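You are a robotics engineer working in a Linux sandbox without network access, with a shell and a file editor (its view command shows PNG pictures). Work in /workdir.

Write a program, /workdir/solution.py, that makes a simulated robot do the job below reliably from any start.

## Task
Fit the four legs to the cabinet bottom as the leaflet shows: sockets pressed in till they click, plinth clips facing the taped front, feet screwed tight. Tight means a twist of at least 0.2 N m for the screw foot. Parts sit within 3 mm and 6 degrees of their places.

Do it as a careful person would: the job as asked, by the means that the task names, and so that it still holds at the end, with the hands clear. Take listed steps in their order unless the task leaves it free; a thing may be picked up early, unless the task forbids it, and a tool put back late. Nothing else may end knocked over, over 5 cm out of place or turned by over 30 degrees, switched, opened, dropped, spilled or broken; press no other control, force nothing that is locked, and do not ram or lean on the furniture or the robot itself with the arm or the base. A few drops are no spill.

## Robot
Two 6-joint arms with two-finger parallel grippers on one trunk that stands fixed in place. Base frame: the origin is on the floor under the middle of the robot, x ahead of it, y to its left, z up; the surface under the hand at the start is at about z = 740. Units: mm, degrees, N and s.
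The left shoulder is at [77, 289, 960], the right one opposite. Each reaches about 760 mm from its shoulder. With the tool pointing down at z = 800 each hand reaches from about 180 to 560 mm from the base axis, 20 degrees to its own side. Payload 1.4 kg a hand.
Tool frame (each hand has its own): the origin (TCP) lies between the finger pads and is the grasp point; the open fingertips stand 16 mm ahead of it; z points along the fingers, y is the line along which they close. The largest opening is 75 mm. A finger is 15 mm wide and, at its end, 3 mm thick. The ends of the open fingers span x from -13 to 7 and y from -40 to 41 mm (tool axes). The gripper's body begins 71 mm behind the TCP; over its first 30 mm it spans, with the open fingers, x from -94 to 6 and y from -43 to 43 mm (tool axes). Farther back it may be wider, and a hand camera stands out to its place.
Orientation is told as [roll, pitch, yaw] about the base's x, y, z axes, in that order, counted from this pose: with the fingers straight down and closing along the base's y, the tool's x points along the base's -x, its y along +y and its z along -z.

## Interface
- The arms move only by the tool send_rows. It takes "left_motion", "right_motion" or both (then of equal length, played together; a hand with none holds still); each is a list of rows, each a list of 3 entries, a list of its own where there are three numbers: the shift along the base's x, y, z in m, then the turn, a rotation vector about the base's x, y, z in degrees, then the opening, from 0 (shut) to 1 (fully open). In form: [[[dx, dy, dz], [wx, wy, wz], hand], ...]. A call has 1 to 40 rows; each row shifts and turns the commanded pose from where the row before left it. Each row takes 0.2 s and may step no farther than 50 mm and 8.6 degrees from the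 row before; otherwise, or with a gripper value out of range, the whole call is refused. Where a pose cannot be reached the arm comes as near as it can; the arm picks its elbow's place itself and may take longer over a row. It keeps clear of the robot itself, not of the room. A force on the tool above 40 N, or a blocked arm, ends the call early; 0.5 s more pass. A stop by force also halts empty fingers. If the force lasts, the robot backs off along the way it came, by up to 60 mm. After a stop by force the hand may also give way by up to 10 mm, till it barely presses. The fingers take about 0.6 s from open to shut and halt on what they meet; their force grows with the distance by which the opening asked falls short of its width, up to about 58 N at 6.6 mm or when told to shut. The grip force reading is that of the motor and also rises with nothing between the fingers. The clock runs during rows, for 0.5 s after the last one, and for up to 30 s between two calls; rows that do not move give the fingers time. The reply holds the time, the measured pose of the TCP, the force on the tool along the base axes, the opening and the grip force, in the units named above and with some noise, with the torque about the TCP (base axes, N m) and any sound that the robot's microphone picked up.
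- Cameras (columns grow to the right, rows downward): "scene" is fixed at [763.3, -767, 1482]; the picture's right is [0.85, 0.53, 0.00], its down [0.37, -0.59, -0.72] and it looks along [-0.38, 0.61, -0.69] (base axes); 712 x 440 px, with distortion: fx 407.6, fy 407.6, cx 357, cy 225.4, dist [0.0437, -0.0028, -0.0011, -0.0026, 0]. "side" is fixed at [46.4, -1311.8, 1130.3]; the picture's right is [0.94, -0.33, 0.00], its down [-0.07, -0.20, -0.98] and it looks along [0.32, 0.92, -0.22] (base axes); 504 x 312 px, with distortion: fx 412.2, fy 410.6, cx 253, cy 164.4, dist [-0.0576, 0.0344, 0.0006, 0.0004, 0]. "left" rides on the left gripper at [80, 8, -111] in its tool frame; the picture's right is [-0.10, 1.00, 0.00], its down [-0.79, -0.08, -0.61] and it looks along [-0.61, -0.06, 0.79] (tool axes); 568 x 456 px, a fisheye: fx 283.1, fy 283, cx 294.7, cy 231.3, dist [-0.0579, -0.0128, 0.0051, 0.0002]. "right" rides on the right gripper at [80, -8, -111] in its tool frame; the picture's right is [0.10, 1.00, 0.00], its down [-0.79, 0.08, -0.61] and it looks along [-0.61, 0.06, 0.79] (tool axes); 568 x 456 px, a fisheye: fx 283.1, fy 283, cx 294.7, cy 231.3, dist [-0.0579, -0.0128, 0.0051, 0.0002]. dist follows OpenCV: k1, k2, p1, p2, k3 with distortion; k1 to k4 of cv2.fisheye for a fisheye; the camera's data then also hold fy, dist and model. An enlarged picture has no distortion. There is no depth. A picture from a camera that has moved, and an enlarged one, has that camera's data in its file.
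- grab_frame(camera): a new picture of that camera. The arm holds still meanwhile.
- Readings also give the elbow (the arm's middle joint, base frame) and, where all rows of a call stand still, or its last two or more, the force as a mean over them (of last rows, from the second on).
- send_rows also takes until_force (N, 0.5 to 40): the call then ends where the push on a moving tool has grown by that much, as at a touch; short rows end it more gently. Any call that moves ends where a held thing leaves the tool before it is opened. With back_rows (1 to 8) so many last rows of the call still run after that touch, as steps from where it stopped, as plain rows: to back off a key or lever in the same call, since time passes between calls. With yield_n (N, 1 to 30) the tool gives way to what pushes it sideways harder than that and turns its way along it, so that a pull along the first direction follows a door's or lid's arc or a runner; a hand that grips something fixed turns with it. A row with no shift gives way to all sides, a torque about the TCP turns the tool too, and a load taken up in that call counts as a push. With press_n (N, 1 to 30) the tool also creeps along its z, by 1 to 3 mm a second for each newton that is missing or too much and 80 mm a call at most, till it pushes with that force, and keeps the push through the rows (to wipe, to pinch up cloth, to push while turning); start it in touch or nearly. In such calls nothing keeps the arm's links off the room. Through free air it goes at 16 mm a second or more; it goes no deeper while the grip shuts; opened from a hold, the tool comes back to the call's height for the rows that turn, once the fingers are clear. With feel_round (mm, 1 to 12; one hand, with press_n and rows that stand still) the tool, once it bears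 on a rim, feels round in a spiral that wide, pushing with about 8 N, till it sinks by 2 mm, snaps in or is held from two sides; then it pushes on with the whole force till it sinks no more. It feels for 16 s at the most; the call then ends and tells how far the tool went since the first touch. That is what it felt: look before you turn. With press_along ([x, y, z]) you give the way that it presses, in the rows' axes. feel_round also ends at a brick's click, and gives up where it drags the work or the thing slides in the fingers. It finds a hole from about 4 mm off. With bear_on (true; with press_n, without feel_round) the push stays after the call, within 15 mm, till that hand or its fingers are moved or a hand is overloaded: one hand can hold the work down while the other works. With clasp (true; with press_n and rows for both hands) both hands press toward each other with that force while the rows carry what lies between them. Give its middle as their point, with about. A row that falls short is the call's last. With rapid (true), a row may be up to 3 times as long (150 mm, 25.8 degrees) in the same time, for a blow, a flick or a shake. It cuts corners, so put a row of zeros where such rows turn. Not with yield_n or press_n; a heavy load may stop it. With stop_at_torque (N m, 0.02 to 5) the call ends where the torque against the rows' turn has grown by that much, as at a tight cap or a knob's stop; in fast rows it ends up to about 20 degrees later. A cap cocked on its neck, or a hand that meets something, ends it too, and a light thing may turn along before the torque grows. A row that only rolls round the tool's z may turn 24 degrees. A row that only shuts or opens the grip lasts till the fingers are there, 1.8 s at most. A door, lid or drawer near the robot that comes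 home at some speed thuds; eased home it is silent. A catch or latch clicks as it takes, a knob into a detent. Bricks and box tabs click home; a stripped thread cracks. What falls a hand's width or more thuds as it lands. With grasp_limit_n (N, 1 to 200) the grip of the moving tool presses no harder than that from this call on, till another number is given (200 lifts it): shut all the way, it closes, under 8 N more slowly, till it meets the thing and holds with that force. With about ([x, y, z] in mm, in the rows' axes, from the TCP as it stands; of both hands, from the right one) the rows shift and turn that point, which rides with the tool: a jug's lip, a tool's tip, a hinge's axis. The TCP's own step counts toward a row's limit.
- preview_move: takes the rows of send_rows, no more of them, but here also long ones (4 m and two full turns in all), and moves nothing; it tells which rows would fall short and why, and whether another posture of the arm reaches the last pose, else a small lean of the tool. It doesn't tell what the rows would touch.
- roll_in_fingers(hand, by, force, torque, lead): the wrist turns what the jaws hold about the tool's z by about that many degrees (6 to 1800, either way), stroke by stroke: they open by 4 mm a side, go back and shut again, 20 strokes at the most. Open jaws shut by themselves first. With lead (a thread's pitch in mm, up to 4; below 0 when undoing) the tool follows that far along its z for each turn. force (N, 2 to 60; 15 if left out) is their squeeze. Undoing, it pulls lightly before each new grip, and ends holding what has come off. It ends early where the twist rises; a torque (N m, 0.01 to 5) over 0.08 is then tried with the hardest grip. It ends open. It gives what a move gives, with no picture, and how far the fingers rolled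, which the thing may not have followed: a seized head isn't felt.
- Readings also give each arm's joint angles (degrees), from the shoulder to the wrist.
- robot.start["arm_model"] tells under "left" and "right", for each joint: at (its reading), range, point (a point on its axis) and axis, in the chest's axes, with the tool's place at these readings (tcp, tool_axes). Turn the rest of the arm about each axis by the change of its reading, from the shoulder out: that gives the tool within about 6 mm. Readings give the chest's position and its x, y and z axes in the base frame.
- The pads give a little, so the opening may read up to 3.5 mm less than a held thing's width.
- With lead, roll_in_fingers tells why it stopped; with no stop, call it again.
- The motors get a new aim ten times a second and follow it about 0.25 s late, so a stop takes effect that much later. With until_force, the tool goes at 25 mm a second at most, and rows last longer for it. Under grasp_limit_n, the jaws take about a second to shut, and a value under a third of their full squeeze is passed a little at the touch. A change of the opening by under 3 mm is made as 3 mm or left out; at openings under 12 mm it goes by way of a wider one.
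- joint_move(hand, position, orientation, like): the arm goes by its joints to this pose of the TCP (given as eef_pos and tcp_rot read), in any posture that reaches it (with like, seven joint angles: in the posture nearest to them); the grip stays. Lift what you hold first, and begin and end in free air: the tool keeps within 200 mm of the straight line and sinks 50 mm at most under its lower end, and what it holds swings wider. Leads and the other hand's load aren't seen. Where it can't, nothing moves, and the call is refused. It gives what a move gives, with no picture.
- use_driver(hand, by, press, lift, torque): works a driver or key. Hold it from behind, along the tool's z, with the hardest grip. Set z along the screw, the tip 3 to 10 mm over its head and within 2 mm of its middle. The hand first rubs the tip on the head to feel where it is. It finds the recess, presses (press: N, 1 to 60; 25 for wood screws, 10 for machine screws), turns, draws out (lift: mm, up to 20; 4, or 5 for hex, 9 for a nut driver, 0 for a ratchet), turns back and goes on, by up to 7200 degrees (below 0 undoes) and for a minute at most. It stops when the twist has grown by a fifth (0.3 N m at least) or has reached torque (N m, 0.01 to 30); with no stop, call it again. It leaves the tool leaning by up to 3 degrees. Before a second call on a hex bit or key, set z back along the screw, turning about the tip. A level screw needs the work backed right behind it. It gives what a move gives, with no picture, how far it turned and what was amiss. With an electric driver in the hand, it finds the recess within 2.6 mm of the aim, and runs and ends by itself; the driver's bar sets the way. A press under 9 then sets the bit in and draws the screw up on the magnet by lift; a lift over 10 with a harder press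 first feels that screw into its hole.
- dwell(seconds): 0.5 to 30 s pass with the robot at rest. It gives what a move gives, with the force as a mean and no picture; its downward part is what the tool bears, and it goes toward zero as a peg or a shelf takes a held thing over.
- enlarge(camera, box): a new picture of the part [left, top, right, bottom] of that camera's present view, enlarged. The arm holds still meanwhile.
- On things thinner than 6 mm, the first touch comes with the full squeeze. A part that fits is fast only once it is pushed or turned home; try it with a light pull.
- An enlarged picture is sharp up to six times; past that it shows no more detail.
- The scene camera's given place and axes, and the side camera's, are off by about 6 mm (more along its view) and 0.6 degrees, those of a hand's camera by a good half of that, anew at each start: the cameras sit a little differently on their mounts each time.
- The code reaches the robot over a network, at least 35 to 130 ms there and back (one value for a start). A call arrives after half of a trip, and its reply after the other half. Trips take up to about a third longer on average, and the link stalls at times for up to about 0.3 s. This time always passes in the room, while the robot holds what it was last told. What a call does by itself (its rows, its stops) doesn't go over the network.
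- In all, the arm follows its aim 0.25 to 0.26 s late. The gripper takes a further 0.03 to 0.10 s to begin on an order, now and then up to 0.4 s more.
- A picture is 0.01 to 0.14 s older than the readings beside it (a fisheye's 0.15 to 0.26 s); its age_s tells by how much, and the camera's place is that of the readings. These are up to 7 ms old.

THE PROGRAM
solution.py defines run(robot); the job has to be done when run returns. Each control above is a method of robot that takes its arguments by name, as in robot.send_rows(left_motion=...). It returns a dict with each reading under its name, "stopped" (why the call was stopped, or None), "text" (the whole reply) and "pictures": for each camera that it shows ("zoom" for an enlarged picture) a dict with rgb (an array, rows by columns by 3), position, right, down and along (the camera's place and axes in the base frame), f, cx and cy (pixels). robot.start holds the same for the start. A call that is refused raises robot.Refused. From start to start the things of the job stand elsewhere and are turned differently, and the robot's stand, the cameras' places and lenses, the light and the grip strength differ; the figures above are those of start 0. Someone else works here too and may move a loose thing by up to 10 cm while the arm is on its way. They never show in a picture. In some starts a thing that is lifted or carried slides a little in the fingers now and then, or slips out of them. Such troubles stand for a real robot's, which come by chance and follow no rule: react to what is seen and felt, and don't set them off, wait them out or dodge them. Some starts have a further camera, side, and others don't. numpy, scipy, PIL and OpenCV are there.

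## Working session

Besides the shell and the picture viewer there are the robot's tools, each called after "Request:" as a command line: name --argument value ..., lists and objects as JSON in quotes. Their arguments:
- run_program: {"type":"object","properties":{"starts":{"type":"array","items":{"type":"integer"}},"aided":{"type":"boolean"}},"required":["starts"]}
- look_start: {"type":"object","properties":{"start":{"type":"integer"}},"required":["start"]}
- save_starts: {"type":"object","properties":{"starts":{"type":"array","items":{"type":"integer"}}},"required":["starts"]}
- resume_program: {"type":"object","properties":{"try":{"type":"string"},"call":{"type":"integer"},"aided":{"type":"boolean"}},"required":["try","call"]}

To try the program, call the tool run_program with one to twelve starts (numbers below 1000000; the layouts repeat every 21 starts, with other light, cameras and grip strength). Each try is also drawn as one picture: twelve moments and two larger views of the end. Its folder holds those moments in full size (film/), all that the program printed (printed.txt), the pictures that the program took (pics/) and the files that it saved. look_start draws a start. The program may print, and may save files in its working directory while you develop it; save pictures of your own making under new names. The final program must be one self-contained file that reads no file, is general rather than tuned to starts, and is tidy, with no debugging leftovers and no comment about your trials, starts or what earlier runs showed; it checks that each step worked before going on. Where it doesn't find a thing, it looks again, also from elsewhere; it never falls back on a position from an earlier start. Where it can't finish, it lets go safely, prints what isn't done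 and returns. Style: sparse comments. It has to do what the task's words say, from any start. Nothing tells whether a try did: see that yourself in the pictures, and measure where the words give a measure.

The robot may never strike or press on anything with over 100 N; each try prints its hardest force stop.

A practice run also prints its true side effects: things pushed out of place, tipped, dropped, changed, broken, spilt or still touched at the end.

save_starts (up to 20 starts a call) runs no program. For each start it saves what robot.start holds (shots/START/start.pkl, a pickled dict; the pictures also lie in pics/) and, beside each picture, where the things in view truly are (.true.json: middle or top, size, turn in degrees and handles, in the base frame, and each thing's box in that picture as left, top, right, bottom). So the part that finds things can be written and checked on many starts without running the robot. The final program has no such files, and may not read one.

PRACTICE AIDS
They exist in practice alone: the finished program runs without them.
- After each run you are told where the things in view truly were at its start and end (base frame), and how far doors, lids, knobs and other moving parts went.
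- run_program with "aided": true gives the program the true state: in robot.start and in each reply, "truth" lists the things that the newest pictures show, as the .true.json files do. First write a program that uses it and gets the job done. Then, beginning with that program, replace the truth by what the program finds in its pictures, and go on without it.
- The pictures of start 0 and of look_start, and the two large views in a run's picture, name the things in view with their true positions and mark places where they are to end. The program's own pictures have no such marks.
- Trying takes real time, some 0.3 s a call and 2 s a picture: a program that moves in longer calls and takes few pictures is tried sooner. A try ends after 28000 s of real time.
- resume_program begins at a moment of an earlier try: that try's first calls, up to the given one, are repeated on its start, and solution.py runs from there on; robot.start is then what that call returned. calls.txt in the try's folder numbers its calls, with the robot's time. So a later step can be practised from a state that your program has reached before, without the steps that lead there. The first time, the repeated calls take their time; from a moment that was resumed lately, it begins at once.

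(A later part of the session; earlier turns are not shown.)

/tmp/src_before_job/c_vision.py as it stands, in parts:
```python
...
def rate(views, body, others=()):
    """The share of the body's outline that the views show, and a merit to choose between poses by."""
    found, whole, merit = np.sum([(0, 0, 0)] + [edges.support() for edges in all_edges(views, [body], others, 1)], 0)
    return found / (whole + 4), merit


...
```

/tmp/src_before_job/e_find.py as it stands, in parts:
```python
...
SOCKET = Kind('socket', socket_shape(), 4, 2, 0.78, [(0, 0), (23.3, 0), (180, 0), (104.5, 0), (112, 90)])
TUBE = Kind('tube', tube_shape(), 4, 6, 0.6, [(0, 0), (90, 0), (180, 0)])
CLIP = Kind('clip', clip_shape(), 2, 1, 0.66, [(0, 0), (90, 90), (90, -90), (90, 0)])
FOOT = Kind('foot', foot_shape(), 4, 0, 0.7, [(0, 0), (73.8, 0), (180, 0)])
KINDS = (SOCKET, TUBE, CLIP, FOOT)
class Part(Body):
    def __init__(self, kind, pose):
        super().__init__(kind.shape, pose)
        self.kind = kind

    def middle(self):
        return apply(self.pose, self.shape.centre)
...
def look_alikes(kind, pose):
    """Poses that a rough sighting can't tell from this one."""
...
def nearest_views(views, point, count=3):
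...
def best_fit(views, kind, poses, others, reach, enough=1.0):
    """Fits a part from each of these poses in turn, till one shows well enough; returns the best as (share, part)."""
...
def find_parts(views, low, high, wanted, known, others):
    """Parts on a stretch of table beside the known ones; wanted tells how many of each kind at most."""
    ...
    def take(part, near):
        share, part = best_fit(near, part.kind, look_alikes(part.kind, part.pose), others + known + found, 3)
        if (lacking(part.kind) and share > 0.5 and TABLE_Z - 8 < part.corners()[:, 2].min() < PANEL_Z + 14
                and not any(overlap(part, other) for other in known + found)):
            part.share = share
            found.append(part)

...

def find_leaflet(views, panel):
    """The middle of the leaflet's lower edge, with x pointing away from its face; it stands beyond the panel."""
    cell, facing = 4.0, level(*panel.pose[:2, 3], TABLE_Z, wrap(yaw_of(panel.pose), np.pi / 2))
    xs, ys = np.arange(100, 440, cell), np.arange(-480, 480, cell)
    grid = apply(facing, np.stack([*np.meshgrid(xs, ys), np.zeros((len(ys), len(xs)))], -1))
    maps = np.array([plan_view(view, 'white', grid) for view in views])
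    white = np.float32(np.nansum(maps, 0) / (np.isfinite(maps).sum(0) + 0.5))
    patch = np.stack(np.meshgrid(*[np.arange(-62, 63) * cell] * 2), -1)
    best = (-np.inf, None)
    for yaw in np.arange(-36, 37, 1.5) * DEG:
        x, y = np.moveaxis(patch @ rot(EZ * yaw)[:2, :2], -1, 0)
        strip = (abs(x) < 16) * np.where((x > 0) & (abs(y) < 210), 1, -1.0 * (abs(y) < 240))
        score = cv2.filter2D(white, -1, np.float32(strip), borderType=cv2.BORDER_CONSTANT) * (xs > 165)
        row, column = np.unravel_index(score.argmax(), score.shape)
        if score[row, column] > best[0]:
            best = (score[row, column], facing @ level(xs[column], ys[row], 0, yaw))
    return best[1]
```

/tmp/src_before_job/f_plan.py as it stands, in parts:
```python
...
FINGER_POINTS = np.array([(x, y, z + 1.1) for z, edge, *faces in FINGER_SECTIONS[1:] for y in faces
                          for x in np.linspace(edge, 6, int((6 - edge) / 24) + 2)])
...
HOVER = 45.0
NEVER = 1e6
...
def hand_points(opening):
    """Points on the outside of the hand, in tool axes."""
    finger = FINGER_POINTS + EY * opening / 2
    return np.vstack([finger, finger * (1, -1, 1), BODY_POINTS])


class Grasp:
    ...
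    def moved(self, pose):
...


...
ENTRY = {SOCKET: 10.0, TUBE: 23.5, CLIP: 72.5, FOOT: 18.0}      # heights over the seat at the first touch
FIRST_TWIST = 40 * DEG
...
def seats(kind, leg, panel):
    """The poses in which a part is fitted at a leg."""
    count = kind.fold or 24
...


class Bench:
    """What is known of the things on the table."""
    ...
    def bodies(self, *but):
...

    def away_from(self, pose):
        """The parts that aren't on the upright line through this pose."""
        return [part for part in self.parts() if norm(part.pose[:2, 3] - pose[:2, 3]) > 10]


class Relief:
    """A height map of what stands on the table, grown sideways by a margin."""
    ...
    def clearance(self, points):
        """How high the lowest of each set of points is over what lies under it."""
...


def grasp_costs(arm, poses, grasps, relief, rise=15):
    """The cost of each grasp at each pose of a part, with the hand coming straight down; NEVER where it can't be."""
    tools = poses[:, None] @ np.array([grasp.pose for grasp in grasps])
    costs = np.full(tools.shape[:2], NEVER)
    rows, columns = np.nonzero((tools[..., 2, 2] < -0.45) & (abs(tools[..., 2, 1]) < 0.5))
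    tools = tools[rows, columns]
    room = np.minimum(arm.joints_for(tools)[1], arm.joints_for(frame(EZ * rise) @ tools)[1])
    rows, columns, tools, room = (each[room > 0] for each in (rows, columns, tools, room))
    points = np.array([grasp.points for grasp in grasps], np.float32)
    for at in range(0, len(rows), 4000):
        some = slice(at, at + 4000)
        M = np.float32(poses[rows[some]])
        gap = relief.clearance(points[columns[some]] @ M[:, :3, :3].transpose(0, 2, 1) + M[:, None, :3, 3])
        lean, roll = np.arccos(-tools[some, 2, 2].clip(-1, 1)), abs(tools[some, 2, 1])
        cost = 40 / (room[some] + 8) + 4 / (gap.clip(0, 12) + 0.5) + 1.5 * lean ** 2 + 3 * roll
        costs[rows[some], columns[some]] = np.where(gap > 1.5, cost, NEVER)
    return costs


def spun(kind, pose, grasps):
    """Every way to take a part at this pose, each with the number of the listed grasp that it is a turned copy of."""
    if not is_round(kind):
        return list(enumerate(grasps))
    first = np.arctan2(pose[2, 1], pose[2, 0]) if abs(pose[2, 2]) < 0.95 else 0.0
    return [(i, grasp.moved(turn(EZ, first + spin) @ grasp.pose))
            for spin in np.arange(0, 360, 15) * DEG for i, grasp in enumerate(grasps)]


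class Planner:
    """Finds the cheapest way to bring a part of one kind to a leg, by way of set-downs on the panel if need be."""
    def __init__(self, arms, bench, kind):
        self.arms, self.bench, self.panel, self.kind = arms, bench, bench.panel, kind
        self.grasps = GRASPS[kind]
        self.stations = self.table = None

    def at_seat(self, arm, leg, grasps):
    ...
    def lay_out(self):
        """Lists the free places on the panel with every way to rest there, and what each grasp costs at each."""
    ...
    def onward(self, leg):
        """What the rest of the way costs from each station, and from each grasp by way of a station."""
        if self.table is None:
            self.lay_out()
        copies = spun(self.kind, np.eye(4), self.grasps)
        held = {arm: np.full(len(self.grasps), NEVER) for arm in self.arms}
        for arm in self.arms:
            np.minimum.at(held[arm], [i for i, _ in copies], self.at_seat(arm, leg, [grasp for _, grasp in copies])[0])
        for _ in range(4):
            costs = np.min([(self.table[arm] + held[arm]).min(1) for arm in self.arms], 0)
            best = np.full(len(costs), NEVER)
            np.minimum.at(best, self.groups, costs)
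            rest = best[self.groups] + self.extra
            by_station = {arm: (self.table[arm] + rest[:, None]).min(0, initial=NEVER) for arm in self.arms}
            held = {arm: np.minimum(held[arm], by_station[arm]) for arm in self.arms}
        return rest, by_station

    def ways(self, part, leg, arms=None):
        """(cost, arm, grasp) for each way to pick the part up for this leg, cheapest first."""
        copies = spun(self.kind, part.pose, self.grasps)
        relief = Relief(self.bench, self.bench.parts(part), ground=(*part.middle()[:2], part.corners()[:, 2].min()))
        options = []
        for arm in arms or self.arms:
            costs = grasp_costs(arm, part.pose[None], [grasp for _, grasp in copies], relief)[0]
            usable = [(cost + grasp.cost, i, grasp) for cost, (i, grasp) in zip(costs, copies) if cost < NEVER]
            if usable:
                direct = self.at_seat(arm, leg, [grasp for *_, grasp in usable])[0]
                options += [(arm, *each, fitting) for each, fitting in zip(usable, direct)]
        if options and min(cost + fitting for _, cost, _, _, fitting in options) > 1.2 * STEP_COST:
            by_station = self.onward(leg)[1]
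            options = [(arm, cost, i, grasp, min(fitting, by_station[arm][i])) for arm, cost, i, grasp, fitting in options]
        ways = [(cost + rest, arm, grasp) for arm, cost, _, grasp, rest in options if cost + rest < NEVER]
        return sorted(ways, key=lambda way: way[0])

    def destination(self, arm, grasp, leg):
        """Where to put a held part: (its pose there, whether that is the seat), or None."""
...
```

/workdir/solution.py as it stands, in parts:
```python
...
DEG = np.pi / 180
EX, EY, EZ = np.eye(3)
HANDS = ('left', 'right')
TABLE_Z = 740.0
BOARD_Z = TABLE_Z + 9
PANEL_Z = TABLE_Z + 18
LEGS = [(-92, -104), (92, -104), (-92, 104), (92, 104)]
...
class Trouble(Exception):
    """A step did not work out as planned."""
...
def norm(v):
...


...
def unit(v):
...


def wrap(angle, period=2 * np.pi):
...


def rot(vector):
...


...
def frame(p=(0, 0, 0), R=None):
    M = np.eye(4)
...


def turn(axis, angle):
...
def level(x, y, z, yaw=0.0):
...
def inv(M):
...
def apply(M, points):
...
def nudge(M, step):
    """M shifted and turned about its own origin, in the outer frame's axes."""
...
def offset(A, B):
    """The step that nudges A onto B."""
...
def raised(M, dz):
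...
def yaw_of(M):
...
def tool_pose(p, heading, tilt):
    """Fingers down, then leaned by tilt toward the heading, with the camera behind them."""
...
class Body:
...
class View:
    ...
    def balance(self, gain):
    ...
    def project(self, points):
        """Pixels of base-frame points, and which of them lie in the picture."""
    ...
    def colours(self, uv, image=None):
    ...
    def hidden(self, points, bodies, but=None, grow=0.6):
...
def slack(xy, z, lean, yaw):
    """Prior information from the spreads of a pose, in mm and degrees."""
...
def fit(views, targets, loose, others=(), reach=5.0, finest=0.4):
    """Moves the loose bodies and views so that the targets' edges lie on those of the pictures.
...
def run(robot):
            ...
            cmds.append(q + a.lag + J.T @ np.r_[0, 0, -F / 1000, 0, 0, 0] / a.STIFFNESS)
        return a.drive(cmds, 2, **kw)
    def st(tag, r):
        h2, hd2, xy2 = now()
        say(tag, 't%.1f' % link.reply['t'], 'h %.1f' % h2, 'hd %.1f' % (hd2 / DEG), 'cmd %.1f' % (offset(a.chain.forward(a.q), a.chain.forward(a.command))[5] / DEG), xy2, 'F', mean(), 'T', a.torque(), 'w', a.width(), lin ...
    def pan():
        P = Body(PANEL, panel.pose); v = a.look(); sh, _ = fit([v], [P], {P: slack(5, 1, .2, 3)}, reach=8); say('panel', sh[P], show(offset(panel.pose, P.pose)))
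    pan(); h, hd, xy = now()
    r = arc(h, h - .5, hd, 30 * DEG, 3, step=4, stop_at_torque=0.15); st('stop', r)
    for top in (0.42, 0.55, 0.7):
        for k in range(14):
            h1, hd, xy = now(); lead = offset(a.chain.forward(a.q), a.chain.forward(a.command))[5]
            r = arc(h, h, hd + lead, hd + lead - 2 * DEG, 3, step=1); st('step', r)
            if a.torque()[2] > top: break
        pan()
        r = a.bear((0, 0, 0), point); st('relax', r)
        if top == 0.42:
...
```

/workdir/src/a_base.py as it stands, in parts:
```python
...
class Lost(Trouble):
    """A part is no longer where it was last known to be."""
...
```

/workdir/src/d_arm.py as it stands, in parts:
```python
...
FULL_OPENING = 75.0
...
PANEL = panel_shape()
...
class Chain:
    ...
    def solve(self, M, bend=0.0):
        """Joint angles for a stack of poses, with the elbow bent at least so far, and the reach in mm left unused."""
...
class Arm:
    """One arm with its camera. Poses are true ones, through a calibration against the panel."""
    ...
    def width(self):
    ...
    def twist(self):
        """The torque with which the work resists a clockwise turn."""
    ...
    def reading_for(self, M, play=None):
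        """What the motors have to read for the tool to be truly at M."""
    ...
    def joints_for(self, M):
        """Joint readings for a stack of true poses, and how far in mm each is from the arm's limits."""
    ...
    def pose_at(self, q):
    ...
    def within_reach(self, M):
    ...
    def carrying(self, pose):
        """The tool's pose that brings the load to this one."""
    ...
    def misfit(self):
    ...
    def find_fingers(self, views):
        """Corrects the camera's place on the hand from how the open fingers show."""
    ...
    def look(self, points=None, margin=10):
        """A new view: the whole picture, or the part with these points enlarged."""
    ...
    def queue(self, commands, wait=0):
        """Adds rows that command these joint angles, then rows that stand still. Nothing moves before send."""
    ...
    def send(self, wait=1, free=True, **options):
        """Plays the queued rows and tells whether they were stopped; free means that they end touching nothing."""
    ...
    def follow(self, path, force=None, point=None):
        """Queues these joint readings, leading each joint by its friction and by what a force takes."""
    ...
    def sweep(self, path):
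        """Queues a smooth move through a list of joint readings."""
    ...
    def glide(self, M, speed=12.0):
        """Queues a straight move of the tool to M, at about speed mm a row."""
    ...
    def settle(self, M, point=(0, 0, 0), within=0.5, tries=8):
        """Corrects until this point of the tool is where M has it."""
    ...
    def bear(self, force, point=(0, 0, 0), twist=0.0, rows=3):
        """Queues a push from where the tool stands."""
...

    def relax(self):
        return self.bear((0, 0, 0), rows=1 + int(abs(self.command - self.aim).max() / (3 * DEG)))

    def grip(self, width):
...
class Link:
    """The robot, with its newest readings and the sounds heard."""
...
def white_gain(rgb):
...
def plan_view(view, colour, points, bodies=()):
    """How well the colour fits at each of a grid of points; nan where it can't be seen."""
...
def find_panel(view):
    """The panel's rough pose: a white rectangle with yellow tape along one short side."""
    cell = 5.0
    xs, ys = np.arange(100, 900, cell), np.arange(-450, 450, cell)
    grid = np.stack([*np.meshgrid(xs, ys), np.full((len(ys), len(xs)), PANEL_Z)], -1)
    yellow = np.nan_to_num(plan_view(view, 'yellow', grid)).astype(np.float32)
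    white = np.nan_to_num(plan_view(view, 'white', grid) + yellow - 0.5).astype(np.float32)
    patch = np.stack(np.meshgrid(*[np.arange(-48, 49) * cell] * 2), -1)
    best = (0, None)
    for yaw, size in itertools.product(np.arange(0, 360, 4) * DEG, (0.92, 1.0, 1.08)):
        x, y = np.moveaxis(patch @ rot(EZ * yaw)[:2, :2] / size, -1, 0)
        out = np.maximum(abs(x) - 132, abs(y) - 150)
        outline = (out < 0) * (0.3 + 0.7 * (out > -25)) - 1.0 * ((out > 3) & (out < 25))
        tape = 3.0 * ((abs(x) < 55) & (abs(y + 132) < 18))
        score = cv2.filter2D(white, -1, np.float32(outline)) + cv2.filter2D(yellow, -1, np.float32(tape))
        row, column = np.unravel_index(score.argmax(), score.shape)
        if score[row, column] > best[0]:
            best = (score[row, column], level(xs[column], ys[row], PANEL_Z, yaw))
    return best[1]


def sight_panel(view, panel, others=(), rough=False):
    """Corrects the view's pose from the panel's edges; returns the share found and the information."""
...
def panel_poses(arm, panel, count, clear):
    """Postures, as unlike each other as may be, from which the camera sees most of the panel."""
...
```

```bash
cd /workdir; python3 - <<'E'
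p='src/d_arm.py'; s=open(p).read()
s=s.replace('''    def relax(self):
        return''','''    def relax(self):
        self.lag, self.heading = self.lag - self.FRICTION * self.heading, np.zeros(6)
        return''')
open(p,'w').write(s)

p='src/e_find.py'; s=open(p).read()
s=s.replace("""            part.share = share
""","")
s=s.replace("""        self.kind = kind

    def middle""","""        self.kind, self.home = kind, False

    def middle""")
a=s.index("def find_leaflet(")
s=s[:a]+'''class LeafletFinder:
    """Finds the lower edge of the leaflet, which stands beyond the panel, in the views that it is shown."""

    CELL = 4.0
    AHEAD, ASIDE = np.arange(100, 440, CELL), np.arange(-480, 480, CELL)

    def __init__(self, panel):
        self.facing = level(*panel.pose[:2, 3], TABLE_Z, wrap(yaw_of(panel.pose), np.pi / 2))
        self.grid = apply(self.facing, np.stack(np.broadcast_arrays(self.AHEAD, self.ASIDE[:, None], 0), -1))
        self.white = self.seen = 0

    def add(self, view):
        white = plan_view(view, 'white', self.grid)
        self.white, self.seen = self.white + np.nan_to_num(white), self.seen + np.isfinite(white)

    def nearest_pose(self):
        return self.facing @ level(175, 0, 0)

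    def pose(self):
        """The middle of the edge, with x pointing away from the leaflet's face."""
        white = np.float32(self.white / (self.seen + 0.5))
        patch = np.stack(np.meshgrid(*[np.arange(-62, 63) * self.CELL] * 2), -1)
        best = (-np.inf, None)
        for yaw in np.arange(-36, 37, 1.5) * DEG:
            x, y = np.moveaxis(patch @ rot(EZ * yaw)[:2, :2], -1, 0)
            strip = (abs(x) < 16) * np.where((x > 0) & (abs(y) < 210), 1, -1.0 * (abs(y) < 240))
            score = cv2.filter2D(white, -1, np.float32(strip), borderType=cv2.BORDER_CONSTANT) * (self.AHEAD > 165)
            row, column = np.unravel_index(score.argmax(), score.shape)
            if score[row, column] > best[0]:
                best = (score[row, column], self.facing @ level(self.AHEAD[column], self.ASIDE[row], 0, yaw))
        return best[1]

'''
open(p,'w').write(s)

p='src/f_plan.py'; s=open(p).read()
a=s.index("def grasp_costs("); b=s.index("def spun(")
s=s[:a]+'''def grasp_costs(arm, poses, grasps, relief, rise=15):
    """The cost of each grasp at each pose of a part, with the hand coming straight down; NEVER where it can't be."""
    costs = np.full((len(poses), len(grasps)), NEVER, np.float32)
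    holds, points = np.array([grasp.pose for grasp in grasps]), np.array([grasp.points for grasp in grasps], np.float32)
    batch = 12000 // len(grasps) + 1
    for first in range(0, len(poses), batch):
        tools = poses[first:first + batch, None] @ holds
        rows, columns = np.nonzero((tools[..., 2, 2] < -0.45) & (abs(tools[..., 2, 1]) < 0.5))
        tools = tools[rows, columns]
        room = np.minimum(arm.joints_for(tools)[1], arm.joints_for(frame(EZ * rise) @ tools)[1])
        rows, columns, tools, room = (each[room > 0] for each in (rows + first, columns, tools, room))
        M = np.float32(poses[rows])
        gap = relief.clearance(points[columns] @ M[:, :3, :3].transpose(0, 2, 1) + M[:, None, :3, 3])
        lean, roll = np.arccos(-tools[:, 2, 2].clip(-1, 1)), abs(tools[:, 2, 1])
        cost = 40 / (room + 8) + 4 / (gap.clip(0, 12) + 0.5) + 1.5 * lean ** 2 + 3 * roll
        costs[rows, columns] = np.where(gap > 1.5, cost, NEVER)
    return costs


'''+s[b:]
s=s.replace('''    def ways(self, part, leg, arms=None):
        """(cost, arm, grasp) for each way to pick the part up for this leg, cheapest first."""
        copies = spun(self.kind, part.pose, self.grasps)
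        relief = Relief(self.bench, self.bench.parts(part), ground=(*part.middle()[:2], part.corners()[:, 2].min()))
        options = []
        for arm in arms or self.arms:''','''    def ways(self, part, leg, obstacles):
        """(cost, arm, grasp) for each way to pick the part up for this leg."""
        copies = spun(self.kind, part.pose, self.grasps)
        relief = Relief(self.bench, obstacles, ground=(*part.middle()[:2], part.corners()[:, 2].min()))
        options = []
        for arm in self.arms:''')
s=s.replace('''        ways = [(cost + rest, arm, grasp) for arm, cost, _, grasp, rest in options if cost + rest < NEVER]
        return sorted(ways, key=lambda way: way[0])
''','''        return [(cost + rest, arm, grasp) for arm, cost, _, grasp, rest in options if cost + rest < NEVER]
''')
s=s.replace('''        self.stations = self.table = None
''','''        self.relief = self.stations = self.groups = self.extra = self.table = None
        self.onwards = {}
''')
s=s.replace('''        if self.table is None:
            self.lay_out()
''','''        if leg in self.onwards:
            return self.onwards[leg]
        if self.table is None:
            self.lay_out()
''')
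s=s.replace('''        return rest, by_station
''','''        self.onwards[leg] = rest, by_station
        return rest, by_station
''')
s=s.rstrip('\n')+'''

    def stroke(self, seat, preferred):
        """How to turn a foot far in one go: (arm, grasp, first yaw, last yaw), the yaws counted from the seat's."""
        step = 5 * DEG
        poses = np.array([raised(seat, -4) @ turn(EZ, step * i) for i in range(72)])
        grasps = [grasp for grasp in self.grasps if grasp.final]
        relief, options = Relief(self.bench, self.bench.away_from(seat), 9), []
        for arm in self.arms:
            free, runs = grasp_costs(arm, poses, grasps, relief, 30) < NEVER, np.zeros(len(grasps))
            for i in range(144):
                runs = (runs + 1) * free[i % 72]
                merits = np.minimum(runs, 40) + 4 * (arm is preferred) - [8 * (1 + grasp.pose[2, 2]) for grasp in grasps]
                j = np.where(runs > 4, merits, -NEVER).argmax()
                if runs[j] > 4:
                    options.append((merits[j], arm, grasps[j], step * i, step * (i - runs[j] + 2)))
        if not options:
            raise Trouble('no room to turn the foot')
        return max(options, key=lambda option: option[0])[1:]

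'''
open(p,'w').write(s)
E
cat > src/g_job.py <<'E'

# ---------------------------------------------------------------- getting about and looking

# x, y toward the arm's own side, z, heading and tilt of the tool, for a panel at x = 480, y = 0
SIDE_VIEWS = [(430, 190, 930, 55, 15), (330, 320, 940, 0, 0), (420, 470, 930, -50, 15), (470, 400, 920, -15, 15),
              (480, 240, 920, 15, 15)]
MIDDLE_VIEWS = [(420, 190, 950, -55, 15), (320, 60, 950, -20, 0), (480, 90, 945, -30, 15)]
TALLEST = BOARD_Z + 100


class Scout:
    """Moves the arms through free air, and keeps what is known of the bench up to date."""

    def __init__(self, robot):
        self.link = Link(robot)
        self.arms = [Arm(self.link, name) for name in HANDS]
        self.bench = Bench()
        self.parked = set()
        self.leaflet_finder = None
        self.random = np.random.default_rng(0)

    def headroom(self, arm):
        """A function that tells how high the hand and its load are over everything, for a pose of the tool."""
        points = hand_points(max(arm.opening, arm.width()))
        if arm.load:
            points = np.r_[points, apply(arm.held(), arm.load.shape.corners[::3])]
        relief = Relief(self.bench, self.bench.parts(), 15, floor=PANEL_Z + 10 if arm.load else TALLEST)
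        return lambda M: relief.clearance(apply(M, points))

    def travel(self, arm, M, wait=2):
        """Goes straight up, across and straight down to M, with the other arm out of the way."""
        for other in self.arms:
            if other is not arm:
                self.park(other)
        self.parked.discard(arm)
        self.route(arm, M).send(wait)

    def park(self, arm):
        if arm not in self.parked:
            self.route(arm, tool_pose((290, arm.side * 420, 980), arm.side * 23 * DEG, 6 * DEG)).send()
            self.parked.add(arm)

    def route(self, arm, M):
        step = offset(arm.pose_at(arm.aim), M)
        if norm(step[:2]) < 8 and norm(step[3:]) < 8 * DEG:
            return arm.glide(M, 20)
        headroom = self.headroom(arm)

        def climb(q):
            start, path = arm.pose_at(q), [q]
            while headroom(arm.pose_at(path[-1])) < 14 and len(path) < 12:
                path.append(arm.joints_for(raised(start, 16 * len(path)))[0])
            return path

        up, down = climb(arm.aim), climb(arm.joints_for(M)[0])
        share = 0.5 - 0.5 * np.cos(np.linspace(0, np.pi, 25))[:, None]
        arch = 2 * np.sqrt(share * (1 - share)) * np.eye(6)[1]
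        paths = [up[-1] + share * (down[-1] - up[-1]) - arch * lift * DEG for lift in (0, 3, 6, 10, 16, 24)]
        across = max(paths, key=lambda path: min(12, *(headroom(arm.pose_at(q)) for q in path)))
        for path in (up, across, down[::-1]):
            if len(path) > 1:
                arm.sweep(path[1:])
        return arm

    def view_from(self, arm, M):
        """A whole picture from M, or from as near to it as is safe."""
        headroom = self.headroom(arm)
        for _ in range(30):
            if arm.joints_for(M)[1] > 5 and headroom(M) > 14:
                break
            M = frame(10 * unit((arm.chain.base - M[:3, 3]) * (1, 1, 0)) + 3 * EZ) @ M
        self.travel(arm, M, 3)
        return arm.look()

    def overview(self, arm, scatter=0):
        p = np.array([440, arm.side * 90, 990]) + self.random.uniform(-scatter, scatter, 3) * (1, 1, 0.3)
        return self.view_from(arm, tool_pose(p, -arm.side * 30 * DEG, 15 * DEG))

    def calibrate(self, arm, scatter):
        """Learns the arm's errors by looking at the panel from many postures."""
        bench = self.bench
        arm.errors, arm.sights, arm.gain = 0 * arm.errors, [], np.ones(3)
        view = self.overview(arm, scatter)
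        view.balance(white_gain(view.raw[view.raw[..., 2] >= np.percentile(view.raw[..., 2], 92)]))
        pose = find_panel(view)
        if bench.panel is None:
            bench.panel = Body(PANEL, pose)
            self.leaflet_finder = LeafletFinder(bench.panel)
            bench.leaflet = self.leaflet_finder.nearest_pose()
        arm.find_fingers([view])
        view.pose = bench.panel.pose @ inv(pose) @ view.pose
        share, information = sight_panel(view, bench.panel, rough=True)
        if share < 0.7:
            raise Trouble('the panel does not show')
        top = apply(bench.panel.pose, np.stack(np.broadcast_arrays(np.arange(-80, 81, 20), np.c_[-100:101:20], 0), -1))
        uv, seen = view.project(top)
        seen[seen] = ~view.hidden(top[seen], ())
        arm.gain = white_gain(view.colours(uv, view.raw)[seen])
        arm.calibrate(view, information)
        first, headroom = [view], self.headroom(arm)
        for q in panel_poses(arm, bench.panel, 11, lambda M: headroom(M) > 10):
            self.travel(arm, arm.pose_at(q), 3)
            view = arm.look()
            if len(first) < 4:
                first.append(view)
                if len(first) == 4:
                    arm.find_fingers(first)
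            share, information = sight_panel(view, bench.panel)
            if share > 0.78:
                arm.calibrate(view, information)
                self.leaflet_finder.add(view)
        if len(arm.sights) < 8 or arm.misfit() > 1.5:
            raise Trouble('the views of the panel disagree')

    def prepare(self):
        for attempt in range(4):
            self.bench = Bench()
            try:
                for arm in self.arms:
                    self.calibrate(arm, 25 * attempt)
                    self.survey(arm.side)
                self.bench.leaflet = self.leaflet_finder.pose()
                if not self.follow_panel(self.arms[0]):
                    return
                print('The panel was moved during the calibration.')
            except Trouble as trouble:
                print(f'Calibration: {trouble}.')
        raise Trouble('the arms could not be calibrated')

    def follow_panel(self, arm):
        """Looks where the panel is, and moves what is on it along; tells whether it has gone far."""
        bench = self.bench
        for attempt in range(4):
            view = self.overview(arm, 25 * attempt)
            for rough in (False, True):
                seen = Body(PANEL, find_panel(view) if rough else bench.panel.pose)
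                fit([view], [seen], {seen: slack(12, 1, 0.2, 5)}, (), 25 if rough else 12, 2.5)
                pose = level(*seen.pose[:2, 3], PANEL_Z, yaw_of(seen.pose))
                on_it = [Body(part.shape, pose @ inv(bench.panel.pose) @ part.pose) for part in bench.on_panel()]
                fit([view], [seen], {seen: slack(5, 1, 0.2, 2)}, on_it, 4)
                if rate([view], seen, on_it)[0] > 0.65:
                    return bench.move_panel(level(*seen.pose[:2, 3], PANEL_Z, yaw_of(seen.pose))) > 5
        raise Trouble('the panel does not show')

    def survey(self, side, scatter=0):
        """Looks for loose parts on the left (1), in the middle (0) or on the right (-1)."""
        bench, views = self.bench, []
        x0, y0 = bench.panel.pose[:2, 3]
        for arm in self.arms:
            for x, y, z, heading, tilt in SIDE_VIEWS if side == arm.side else () if side else MIDDLE_VIEWS:
                dx, dy, turned = self.random.uniform(-scatter, scatter, 3)
                arm.opening = FULL_OPENING
                place = (x + 0.7 * (x0 - 480) + dx, y0 + arm.side * y + dy, z)
                views.append(self.view_from(arm, tool_pose(place, (arm.side * heading + turned / 3) * DEG, tilt * DEG)))
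                self.leaflet_finder.add(views[-1])
        near, far = sorted((y0 + side * 120, side * 640) if side else (y0 - 240, y0 + 240))
        for part in [part for part in bench.loose if near + 40 < part.middle()[1] < far - 40]:
            share = best_fit(nearest_views(views, part.middle()), part.kind, [part.pose], bench.bodies(part), 4)[0]
            if share < 0.45:
                bench.loose.remove(part)
        wanted = {kind: bench.missing(kind) for kind in KINDS}
        bench.loose += find_parts(views, (180, near), (800, far), wanted, bench.parts(), [bench.panel])

    def search(self, kind, place):
        """Surveys the table, from this place outward, till no part of the kind is missing."""
        sides = sorted((0, 1, -1), key=lambda side: abs(place[1] - self.bench.panel.pose[1, 3] - 380 * side))
        for scatter, side in itertools.product((15, 50, 80), sides):
            self.survey(side, scatter)
            if not self.bench.missing(kind):
                return

    def sight_loose(self, arm, part):
        """Corrects a loose part's pose from close by."""
        view, others = arm.look(part.corners(), 25), self.bench.bodies(part)
        trials = []
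        for pose in look_alikes(part.kind, part.pose)[:3]:
            trial = Part(part.kind, pose)
            fit([view], [trial], {trial: slack(6, 2, 3, 10)}, others, 8)
            trials.append((*rate([view], trial, others), trial.pose))
        share, _, part.pose = max(trials, key=lambda trial: trial[1])
        if share < 0.45:
            self.bench.loose.remove(part)
            raise Lost('it is not where it was', part.middle())

    @staticmethod
    def sight_load(arm, view):
        """Corrects the load's pose in the hand; tells whether it has slid."""
        load, tool, before = arm.load, inv(arm.camera), arm.held()
        down, spin = -view.pose[2, :3], turn(EZ, 20 * DEG)
        poses = [load.pose, frame(7 * down) @ load.pose]
        poses += [tool @ turn(EY, angle * DEG) @ before for angle in (-12, 12)]
        if load.kind is TUBE:
            poses += [load.pose @ spin, load.pose @ inv(spin)]
        lever, trials = load.pose[:3, 3] - tool[:3, 3], []
        modes = [np.r_[axis * spread, 0, 0, 0] for axis, spread in zip(tool[:3, :3].T, (2, 0.7, 2))]
        modes += [np.r_[np.cross(axis, lever), axis] * spread * DEG for axis, spread in zip(tool[:3, :3].T, (1, 4, 1))]
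        modes.append(np.r_[0, 0, 0, load.pose[:3, 2]] * (0 if load.kind is SOCKET else 4 * DEG))
        for i, load.pose in enumerate(poses):
            fit([view], [load], {load: np.linalg.inv(np.transpose(modes) @ modes)}, reach=4)
            trials.append((rate([view], load)[1] * (1 if i else 1.06), load.pose))
        load.pose = max(trials, key=lambda trial: trial[0])[1]
        return norm(offset(before, arm.held())[:3]) > 5 or norm(before[:3, 2] - arm.held()[:3, 2]) > 5 * DEG

    def sight_seat(self, arm, leg, seat):
        """Looks at the load and at what takes it; returns the seat as this arm finds it, or None."""
        bench, kind = self.bench, arm.load.kind
        if kind is SOCKET:
            known, prior, view = bench.panel, slack(3, 1, 0.2, 0.7), arm.look()
        else:
            known = bench.fitted[SOCKET if kind is TUBE else TUBE, leg]
            prior = slack(3, 1, 0.3 if kind is TUBE else 1.0, 1.5)
            view = arm.look(np.r_[known.corners(), apply(arm.pose() @ arm.held(), arm.load.shape.corners)])
        if self.sight_load(arm, view):
            raise Trouble('it has slid in the fingers')
        seen, others = Body(known.shape, known.pose), bench.parts(known)
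        fit([view], [seen], {seen: prior}, others, 6)
        change = seen.pose @ inv(known.pose)
        entry = seat[:3, 3] + EZ * ENTRY[kind]
        shift = apply(change, entry) - entry
        if rate([view], seen, others)[0] > 0.35 and norm(shift) < 7:
            return nudge(seat, np.r_[shift, 0, 0, yaw_of(change) if kind in (SOCKET, TUBE) else 0])
        return None


# ---------------------------------------------------------------- the job

LOOK_HEIGHT = 20.0
# Heights over the seat: the one to go for, and the one that shows that the part has gone in so far.
STAGES = {SOCKET: [(3, 7.2)], TUBE: [(11, 18)], CLIP: [(60, 67), (42, 49)], FOOT: [(10, 17)]}
PITCH = 4.0
FREE_TWIST, TIGHT_TWIST = 0.2, 0.5


class Job(Scout):
    def __init__(self, robot):
        super().__init__(robot)
        self.arm = self.arms[0]
        self.origin = None
        self.failed = []
        self.stalls = 0

    def legs(self, kind):
        """The legs that take this kind, the far ones first."""
        return sorted(LEGS[:2] if kind is CLIP else LEGS, key=lambda leg: -apply(self.bench.panel.pose, (*leg, 0))[0])

    def work(self):
        self.prepare()
        for kind in KINDS:
            for leg in self.legs(kind):
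                self.install(kind, leg)

    def install(self, kind, leg):
        bench, troubles = self.bench, 0
        lost = (400, 400 if kind in (SOCKET, CLIP) else -400) if bench.missing(kind) else None
        self.failed, self.stalls = [], 0
        for _ in range(60):
            part = bench.fitted.get((kind, leg))
            try:
                if self.arm.load:
                    self.deliver(leg)
                elif lost is not None:
                    self.search(kind, lost)
                    lost = None
                elif part is None:
                    self.fetch(kind, leg)
                elif kind is FOOT and not part.home:
                    self.tighten(part, leg)
                elif self.inspect(part, leg):
                    return
                elif kind is not FOOT:
                    self.take(part, self.arm.grasp)
                    self.push_home(leg, bench.seat_of(part, leg))
            except (Trouble, ValueError) as trouble:
                print(f'{kind.name} at {leg}: {trouble}.')
                lost, troubles = getattr(trouble, 'place', lost), troubles + 1
                if not self.arm.load and self.arm.opening < 1:
                    self.release()
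                if troubles > 25:
                    break
        raise Trouble(f'the {kind.name} at {leg} could not be fitted')

    def choose(self, parts, leg):
        """The best (part, arm, grasp); grasps like failed ones are shunned, and loose neighbours ignored if need be."""
        planner, here = Planner(self.arms, self.bench, parts[0].kind), self.arm.pose()

        def extra(arm, tool):
            alike = sum(norm(M[:3, 3] - tool[:3, 3]) < 25 and norm(M[:3, :3] - tool[:3, :3]) < 0.4 for M in self.failed)
            return 4 * alike + (min(0.5, norm(here[:3, :3] - tool[:3, :3])) if arm is self.arm else 1)

        for crowded in (False, True):
            ways = [(cost + extra(arm, part.pose @ grasp.pose), part, arm, grasp) for part in parts for cost, arm, grasp
                    in planner.ways(part, leg, self.bench.fitted.values() if crowded else self.bench.parts(part))]
            if ways:
                return min(ways, key=lambda way: way[0])[1:]
        raise Lost('none can be reached', parts[0].middle())

    def hover(self, part, grasp):
        """The tool's pose over a grasp, with the fingertips clear of the part."""
        tips = apply(part.pose, grasp.points[:len(FINGER_POINTS)])[:, 2].min()
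        return self.arm.within_reach(raised(part.pose @ grasp.pose, max(HOVER, part.corners()[:, 2].max() + 14 - tips)))

    def fetch(self, kind, leg):
        parts = [part for part in self.bench.loose if part.kind is kind]
        if not parts:
            raise Trouble('none is left')
        part, arm, grasp = self.choose(parts, leg)
        for _ in range(4):
            self.arm, arm.opening = arm, grasp.opening
            self.travel(arm, self.hover(part, grasp))
            self.sight_loose(arm, part)
            part, arm, grasp = self.choose([part], leg)
            step = offset(self.arm.pose(), part.pose @ grasp.pose)
            if arm is self.arm and norm(step[:2]) < 30 and norm(step[3:]) < 20 * DEG:
                break
        self.arm = arm
        self.take(part, grasp)
        self.bench.loose.remove(part)
        self.origin = arm.pose(), part.corners()[:, 2].min()
        arm.glide(raised(part.pose @ grasp.pose, 30), 10).send()

    def reach_for(self, part, grasp):
        """Brings the open fingers down beside the part."""
        arm, M, above = self.arm, part.pose @ grasp.pose, self.hover(part, grasp)
        arm.grasp, arm.opening = grasp, grasp.opening
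        if norm(offset(arm.pose(), above) * (1, 1, 0, 100, 100, 100)) > 6:
            self.travel(arm, above, 1)
        arm.glide(raised(M, 12)).send()
        arm.settle(raised(M, 12), within=1.0, tries=3)
        arm.glide(M, 5).send(free=False)
        return norm(offset(arm.pose(), M)[:3]) < 6

    def squeeze(self):
        arm = self.arm
        arm.grip(0).send(0, False)
        return -4.5 < arm.width() - arm.grasp.width < 1.5

    def take(self, part, grasp):
        arm = self.arm
        if not (self.reach_for(part, grasp) and self.squeeze()):
            self.failed.append(part.pose @ grasp.pose)
            self.release()
            raise Trouble('the grasp missed')
        held = inv(grasp.pose)
        held[::2, 3] = (inv(arm.pose()) @ part.pose)[::2, 3]
        arm.load = Part(part.kind, inv(arm.camera) @ held)

    def release(self):
        arm = self.arm
        arm.load = None
        arm.relax().queue([], 1).grip(arm.grasp.opening).glide(raised(arm.pose(), HOVER + 5)).send(2, False)

    def deliver(self, leg):
        arm, kind = self.arm, self.arm.load.kind
        goal = Planner(self.arms, self.bench, kind).destination(arm, arm.grasp.moved(inv(arm.held())), leg)
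        if goal is None or self.stalls > 6:
            self.put_back()
            raise Trouble('it has to be taken anew')
        pose, final = goal
        self.travel(arm, arm.carrying(raised(pose, LOOK_HEIGHT + (ENTRY[kind] if final else 5))))
        if final:
            self.insert(leg, pose)
        elif self.sight_load(arm, arm.look(apply(arm.pose() @ arm.held(), arm.load.shape.corners))):
            raise Trouble('it has slid in the fingers')
        else:
            self.set_down(pose)

    def set_down(self, pose):
        arm, kind = self.arm, self.arm.load.kind
        arm.glide(arm.carrying(raised(pose, 7))).send()
        arm.settle(arm.carrying(raised(pose, 6)), within=2, tries=2)
        arm.glide(arm.carrying(raised(pose, -3)), 3).send(free=False)
        self.bench.loose.append(Part(kind, pose))
        self.release()

    def put_back(self):
        """Sets the load down where it was taken."""
        arm, (tool, ground) = self.arm, self.origin
        pose = tool @ arm.held()
        pose = raised(pose, ground - apply(pose, arm.load.shape.corners)[:, 2].min())
        self.failed.append(tool)
        self.stalls = 0
        self.travel(arm, arm.carrying(raised(pose, 30)))
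        self.set_down(pose)

    def height(self, seat):
        return (self.arm.pose() @ self.arm.held())[2, 3] - seat[2, 3]

    def insert(self, leg, seat):
        arm, kind = self.arm, self.arm.load.kind
        found = self.sight_seat(arm, leg, seat)
        if found is None and not self.stalls % 2:
            self.stalls += 1
            self.follow_panel(arm)
            raise Trouble('the seat does not show where it was')
        tip, turns = arm.held()[:3, 3], self.stalls
        aside = 1.2 * np.sqrt(max(0, turns - 1)) * np.array([np.cos(2.4 * turns), np.sin(2.4 * turns)])
        spin = (0, 0, 12, -12, 24, -24, 0)[turns] * DEG if kind is TUBE else 0
        seat = nudge(seat if found is None else found, np.r_[aside, 0, 0, 0, spin])
        above = arm.carrying(raised(seat, ENTRY[kind] + 4))
        arm.glide(above, 6).send()
        arm.settle(above, tip)
        if not all(self.sink(seat, goal, limit) for goal, limit in STAGES[kind]):
            self.stalls += 1
            arm.relax().glide(arm.carrying(raised(seat, ENTRY[kind] + LOOK_HEIGHT)), 8).send(2)
            raise Trouble('it does not go in')
        self.push_home(leg, seat)

    def sink(self, seat, goal, limit):
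        """Lowers the load toward one height; if it stays over the other, pushes, and then stirs it about."""
        arm = self.arm
        tip, push = arm.held()[:3, 3], 9 if arm.load.kind is SOCKET else 5
        arm.glide(arm.carrying(raised(seat, goal)), 3).send(free=False)
        if self.height(seat) > limit:
            arm.bear((0, 0, -push), tip).send(free=False)
        if self.height(seat) > limit:
            for i in range(30):
                size, angle = 2 + i / 9, i * 36 * DEG
                arm.bear((size * np.cos(angle), size * np.sin(angle), -5), tip, 0.55 * np.sin(angle * 2 / 3), 1)
            arm.bear((0, 0, -push), tip).send(free=False)
        return self.height(seat) <= limit

    def push_home(self, leg, seat):
        """Takes a part that has entered to its seat, and lets go."""
        arm, kind = self.arm, self.arm.load.kind
        tip = arm.held()[:3, 3]
        part = self.bench.fitted[kind, leg] = Part(kind, self.bench.seat_of(Part(kind, seat), leg))
        if kind is SOCKET:
            self.link.heard = ''
            for push in (15, 20, 24, 28, 32):
                if arm.bear((0, 0, -push), tip).send(free=False) or self.link.heard:
                    break
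            part.home = 'snap' in self.link.heard or 'click' in self.link.heard
            if not part.home:
                arm.relax().bear((0, 0, -3), tip).send(2, False)
                part.home = self.height(seat) < 1
        elif kind is FOOT:
            start = arm.pose() @ arm.held()
            part.pose = raised(part.pose, self.height(seat))
            self.wind([arm.carrying(start @ turn(EZ, -FIRST_TWIST * i / 7)) for i in range(1, 8)], tip, 4).send(free=False)
        else:
            arm.glide(arm.carrying(raised(seat, -2)), 6).send(free=False, until_force=14)
            arm.bear((0, 0, -8 if kind is TUBE else -4), tip).send(free=False)
            part.home = self.height(seat) < 2.5
        self.release()

    def wind(self, poses, point, push):
        arm = self.arm
        path = [arm.chain.solve(arm.reading_for(M))[0] for M in poses]
        return arm.follow(path, (0, 0, -push), point)

    def sight_fitted(self, part, leg):
        """Corrects the pose of a part on its leg; one that isn't there counts as lost."""
        arm, bench = self.arm, self.bench
        for attempt in range(2):
            self.travel(arm, self.hover(part, arm.grasp) if attempt else arm.pose()) if attempt else None
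            seen, others = Part(part.kind, part.pose), bench.bodies(part)
            view = arm.look(part.corners(), 20)
            fit([view], [seen], {seen: slack(2, 4, 1.5, 4)}, others, 7)
            if rate([view], seen, others)[0] > 0.4 and norm(seen.pose[:2, 3] - part.pose[:2, 3]) < 6:
                return seen.pose
            if not attempt:
                self.follow_panel(arm)
        del bench.fitted[part.kind, leg]
        raise Lost('it is not on its leg', part.middle())

    def inspect(self, part, leg):
        part.pose = self.sight_fitted(part, leg)
        seat = self.bench.seat_of(part, leg)
        miss = offset(seat, part.pose)
        part.home &= miss[2] < 3.5 and norm(miss[3:5]) < 4 * DEG and (part.kind is not CLIP or abs(miss[5]) < 3.5 * DEG)
        if part.home:
            part.pose = seat
        return part.home

    def tighten(self, part, leg):
        """Screws a foot down stroke by stroke, slowly near the end, till it is tight."""
        seat = self.bench.seat_of(part, leg)
        self.arm, grasp, first, last = Planner(self.arms, self.bench, FOOT).stroke(seat, self.arm)
        arm, tip = self.arm, inv(grasp.pose)[:3, 3]
        arm.grasp, arm.opening = grasp, grasp.opening
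        part.pose = frame(part.pose[:3, 3], seat[:3, :3]) @ turn(EZ, first)
        self.travel(arm, self.hover(part, grasp))
        place = self.sight_fitted(part, leg)[:3, 3]
        axis, left = frame((*place[:2], seat[2, 3]), seat[:3, :3]), 2 * np.pi * (place[2] - seat[2, 3]) / PITCH

        def at(yaw, to_go):
            return raised(axis, PITCH * max(0, to_go) / (2 * np.pi)) @ turn(EZ, yaw) @ grasp.pose

        part.pose = at(first, left) @ inv(grasp.pose)
        if not self.reach_for(part, grasp):
            self.release()
            raise Trouble('the grasp missed')
        yaw, creeping = first, 0
        while left > -2.5 * np.pi:
            if arm.opening and not self.squeeze():
                raise Trouble('the grasp missed')
            if creeping:
                steps, options = [2.9 * DEG], {}
            else:
                span = yaw - last if left < 210 * DEG else min(yaw - last, left - 190 * DEG)
                pace = (3 if left < 210 * DEG else 8) * DEG
                steps = np.r_[pace / 2:span:pace, span]
                options = {'stop_at_torque': 0.15 if left < 210 * DEG else 0.3}
            stopped = self.wind([at(yaw - step, left - step) for step in steps], tip, 3).send(free=False, **options)
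            gone = -wrap(yaw_of(inv(axis) @ arm.pose() @ inv(grasp.pose)) - yaw + steps[-1] / 2) + steps[-1] / 2
            yaw, left = yaw - gone, left - gone
            if creeping and gone < 0.4 * DEG and arm.twist() > TIGHT_TWIST:
                part.home = True
                break
            creeping = 3 if stopped or arm.twist() > FREE_TWIST + 0.1 else max(0, creeping - (arm.twist() < FREE_TWIST))
            if yaw < last + 2 * DEG:
                back = np.linspace(yaw, first, int((first - yaw) / (8.2 * DEG)) + 2)[1:]
                arm.relax().grip(grasp.width + 12)
                self.wind([at(angle, left) for angle in back], tip, 0).queue([], 2)
                yaw = first
        part.pose = at(yaw, left) @ inv(grasp.pose)
        self.release()

    def finish(self):
        """Lets go of everything, parks the arms and tells what is not done."""
        for step in (self.put_back, *(lambda arm=arm: self.park(arm) for arm in self.arms))[not self.arm.load:]:
            try:
                step()
            except Trouble as trouble:
                print(f'While clearing away: {trouble}.')
        done = [key for key, part in self.bench.fitted.items() if part.home]
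        undone = [f'{kind.name} at {leg}' for kind in KINDS for leg in LEGS[:kind.count] if (kind, leg) not in done]
        print('Not done: ' + ', '.join(undone) if undone else 'All four legs are fitted.')


def run(robot):
    job = Job(robot)
    try:
        job.work()
    except Trouble as trouble:
        print(f'Giving up: {trouble}.')
    job.finish()
E
python3 - <<'E'
p='/workdir/src/f_plan.py'; s=open(p).read()
s=s.replace('''    def away_from(self, pose):''','''    def missing(self, kind):
        return kind.count - sum(part.kind is kind for part in self.parts())

    def on_panel(self):
        return [part for part in self.parts() if (abs(apply(inv(self.panel.pose), part.middle())[:2]) < (132, 150)).all()]

    def move_panel(self, pose):
        """Takes what is on the panel along, and tells how far its corners go."""
        change, corners = pose @ inv(self.panel.pose), apply(self.panel.pose, PANEL.corners)
        for body in [*self.on_panel(), self.panel]:
            body.pose = change @ body.pose
        return np.linalg.norm(apply(change, corners) - corners, axis=1).max()

    def seat_of(self, part, leg):
        """Of the poses that a part may have at this leg, the one nearest to its own."""
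        return min(seats(part.kind, leg, self.panel), key=lambda seat: norm(seat[:3, :3] - part.pose[:3, :3]))

    def away_from(self, pose):''')
open(p,'w').write(s)
p='/workdir/src/d_arm.py'; s=open(p).read()
s=s.replace('''            best = (score[row, column], level(xs[column], ys[row], PANEL_Z, yaw))
    return best[1]''','''            best = (score[row, column], level(xs[column], ys[row], PANEL_Z, yaw))
    if best[1] is None:
        raise Trouble('the panel does not show')
    return best[1]''')
open(p,'w').write(s)
E
./mk.sh; wc solution.py
```

```text
 2045 11985 97490 solution.py
```

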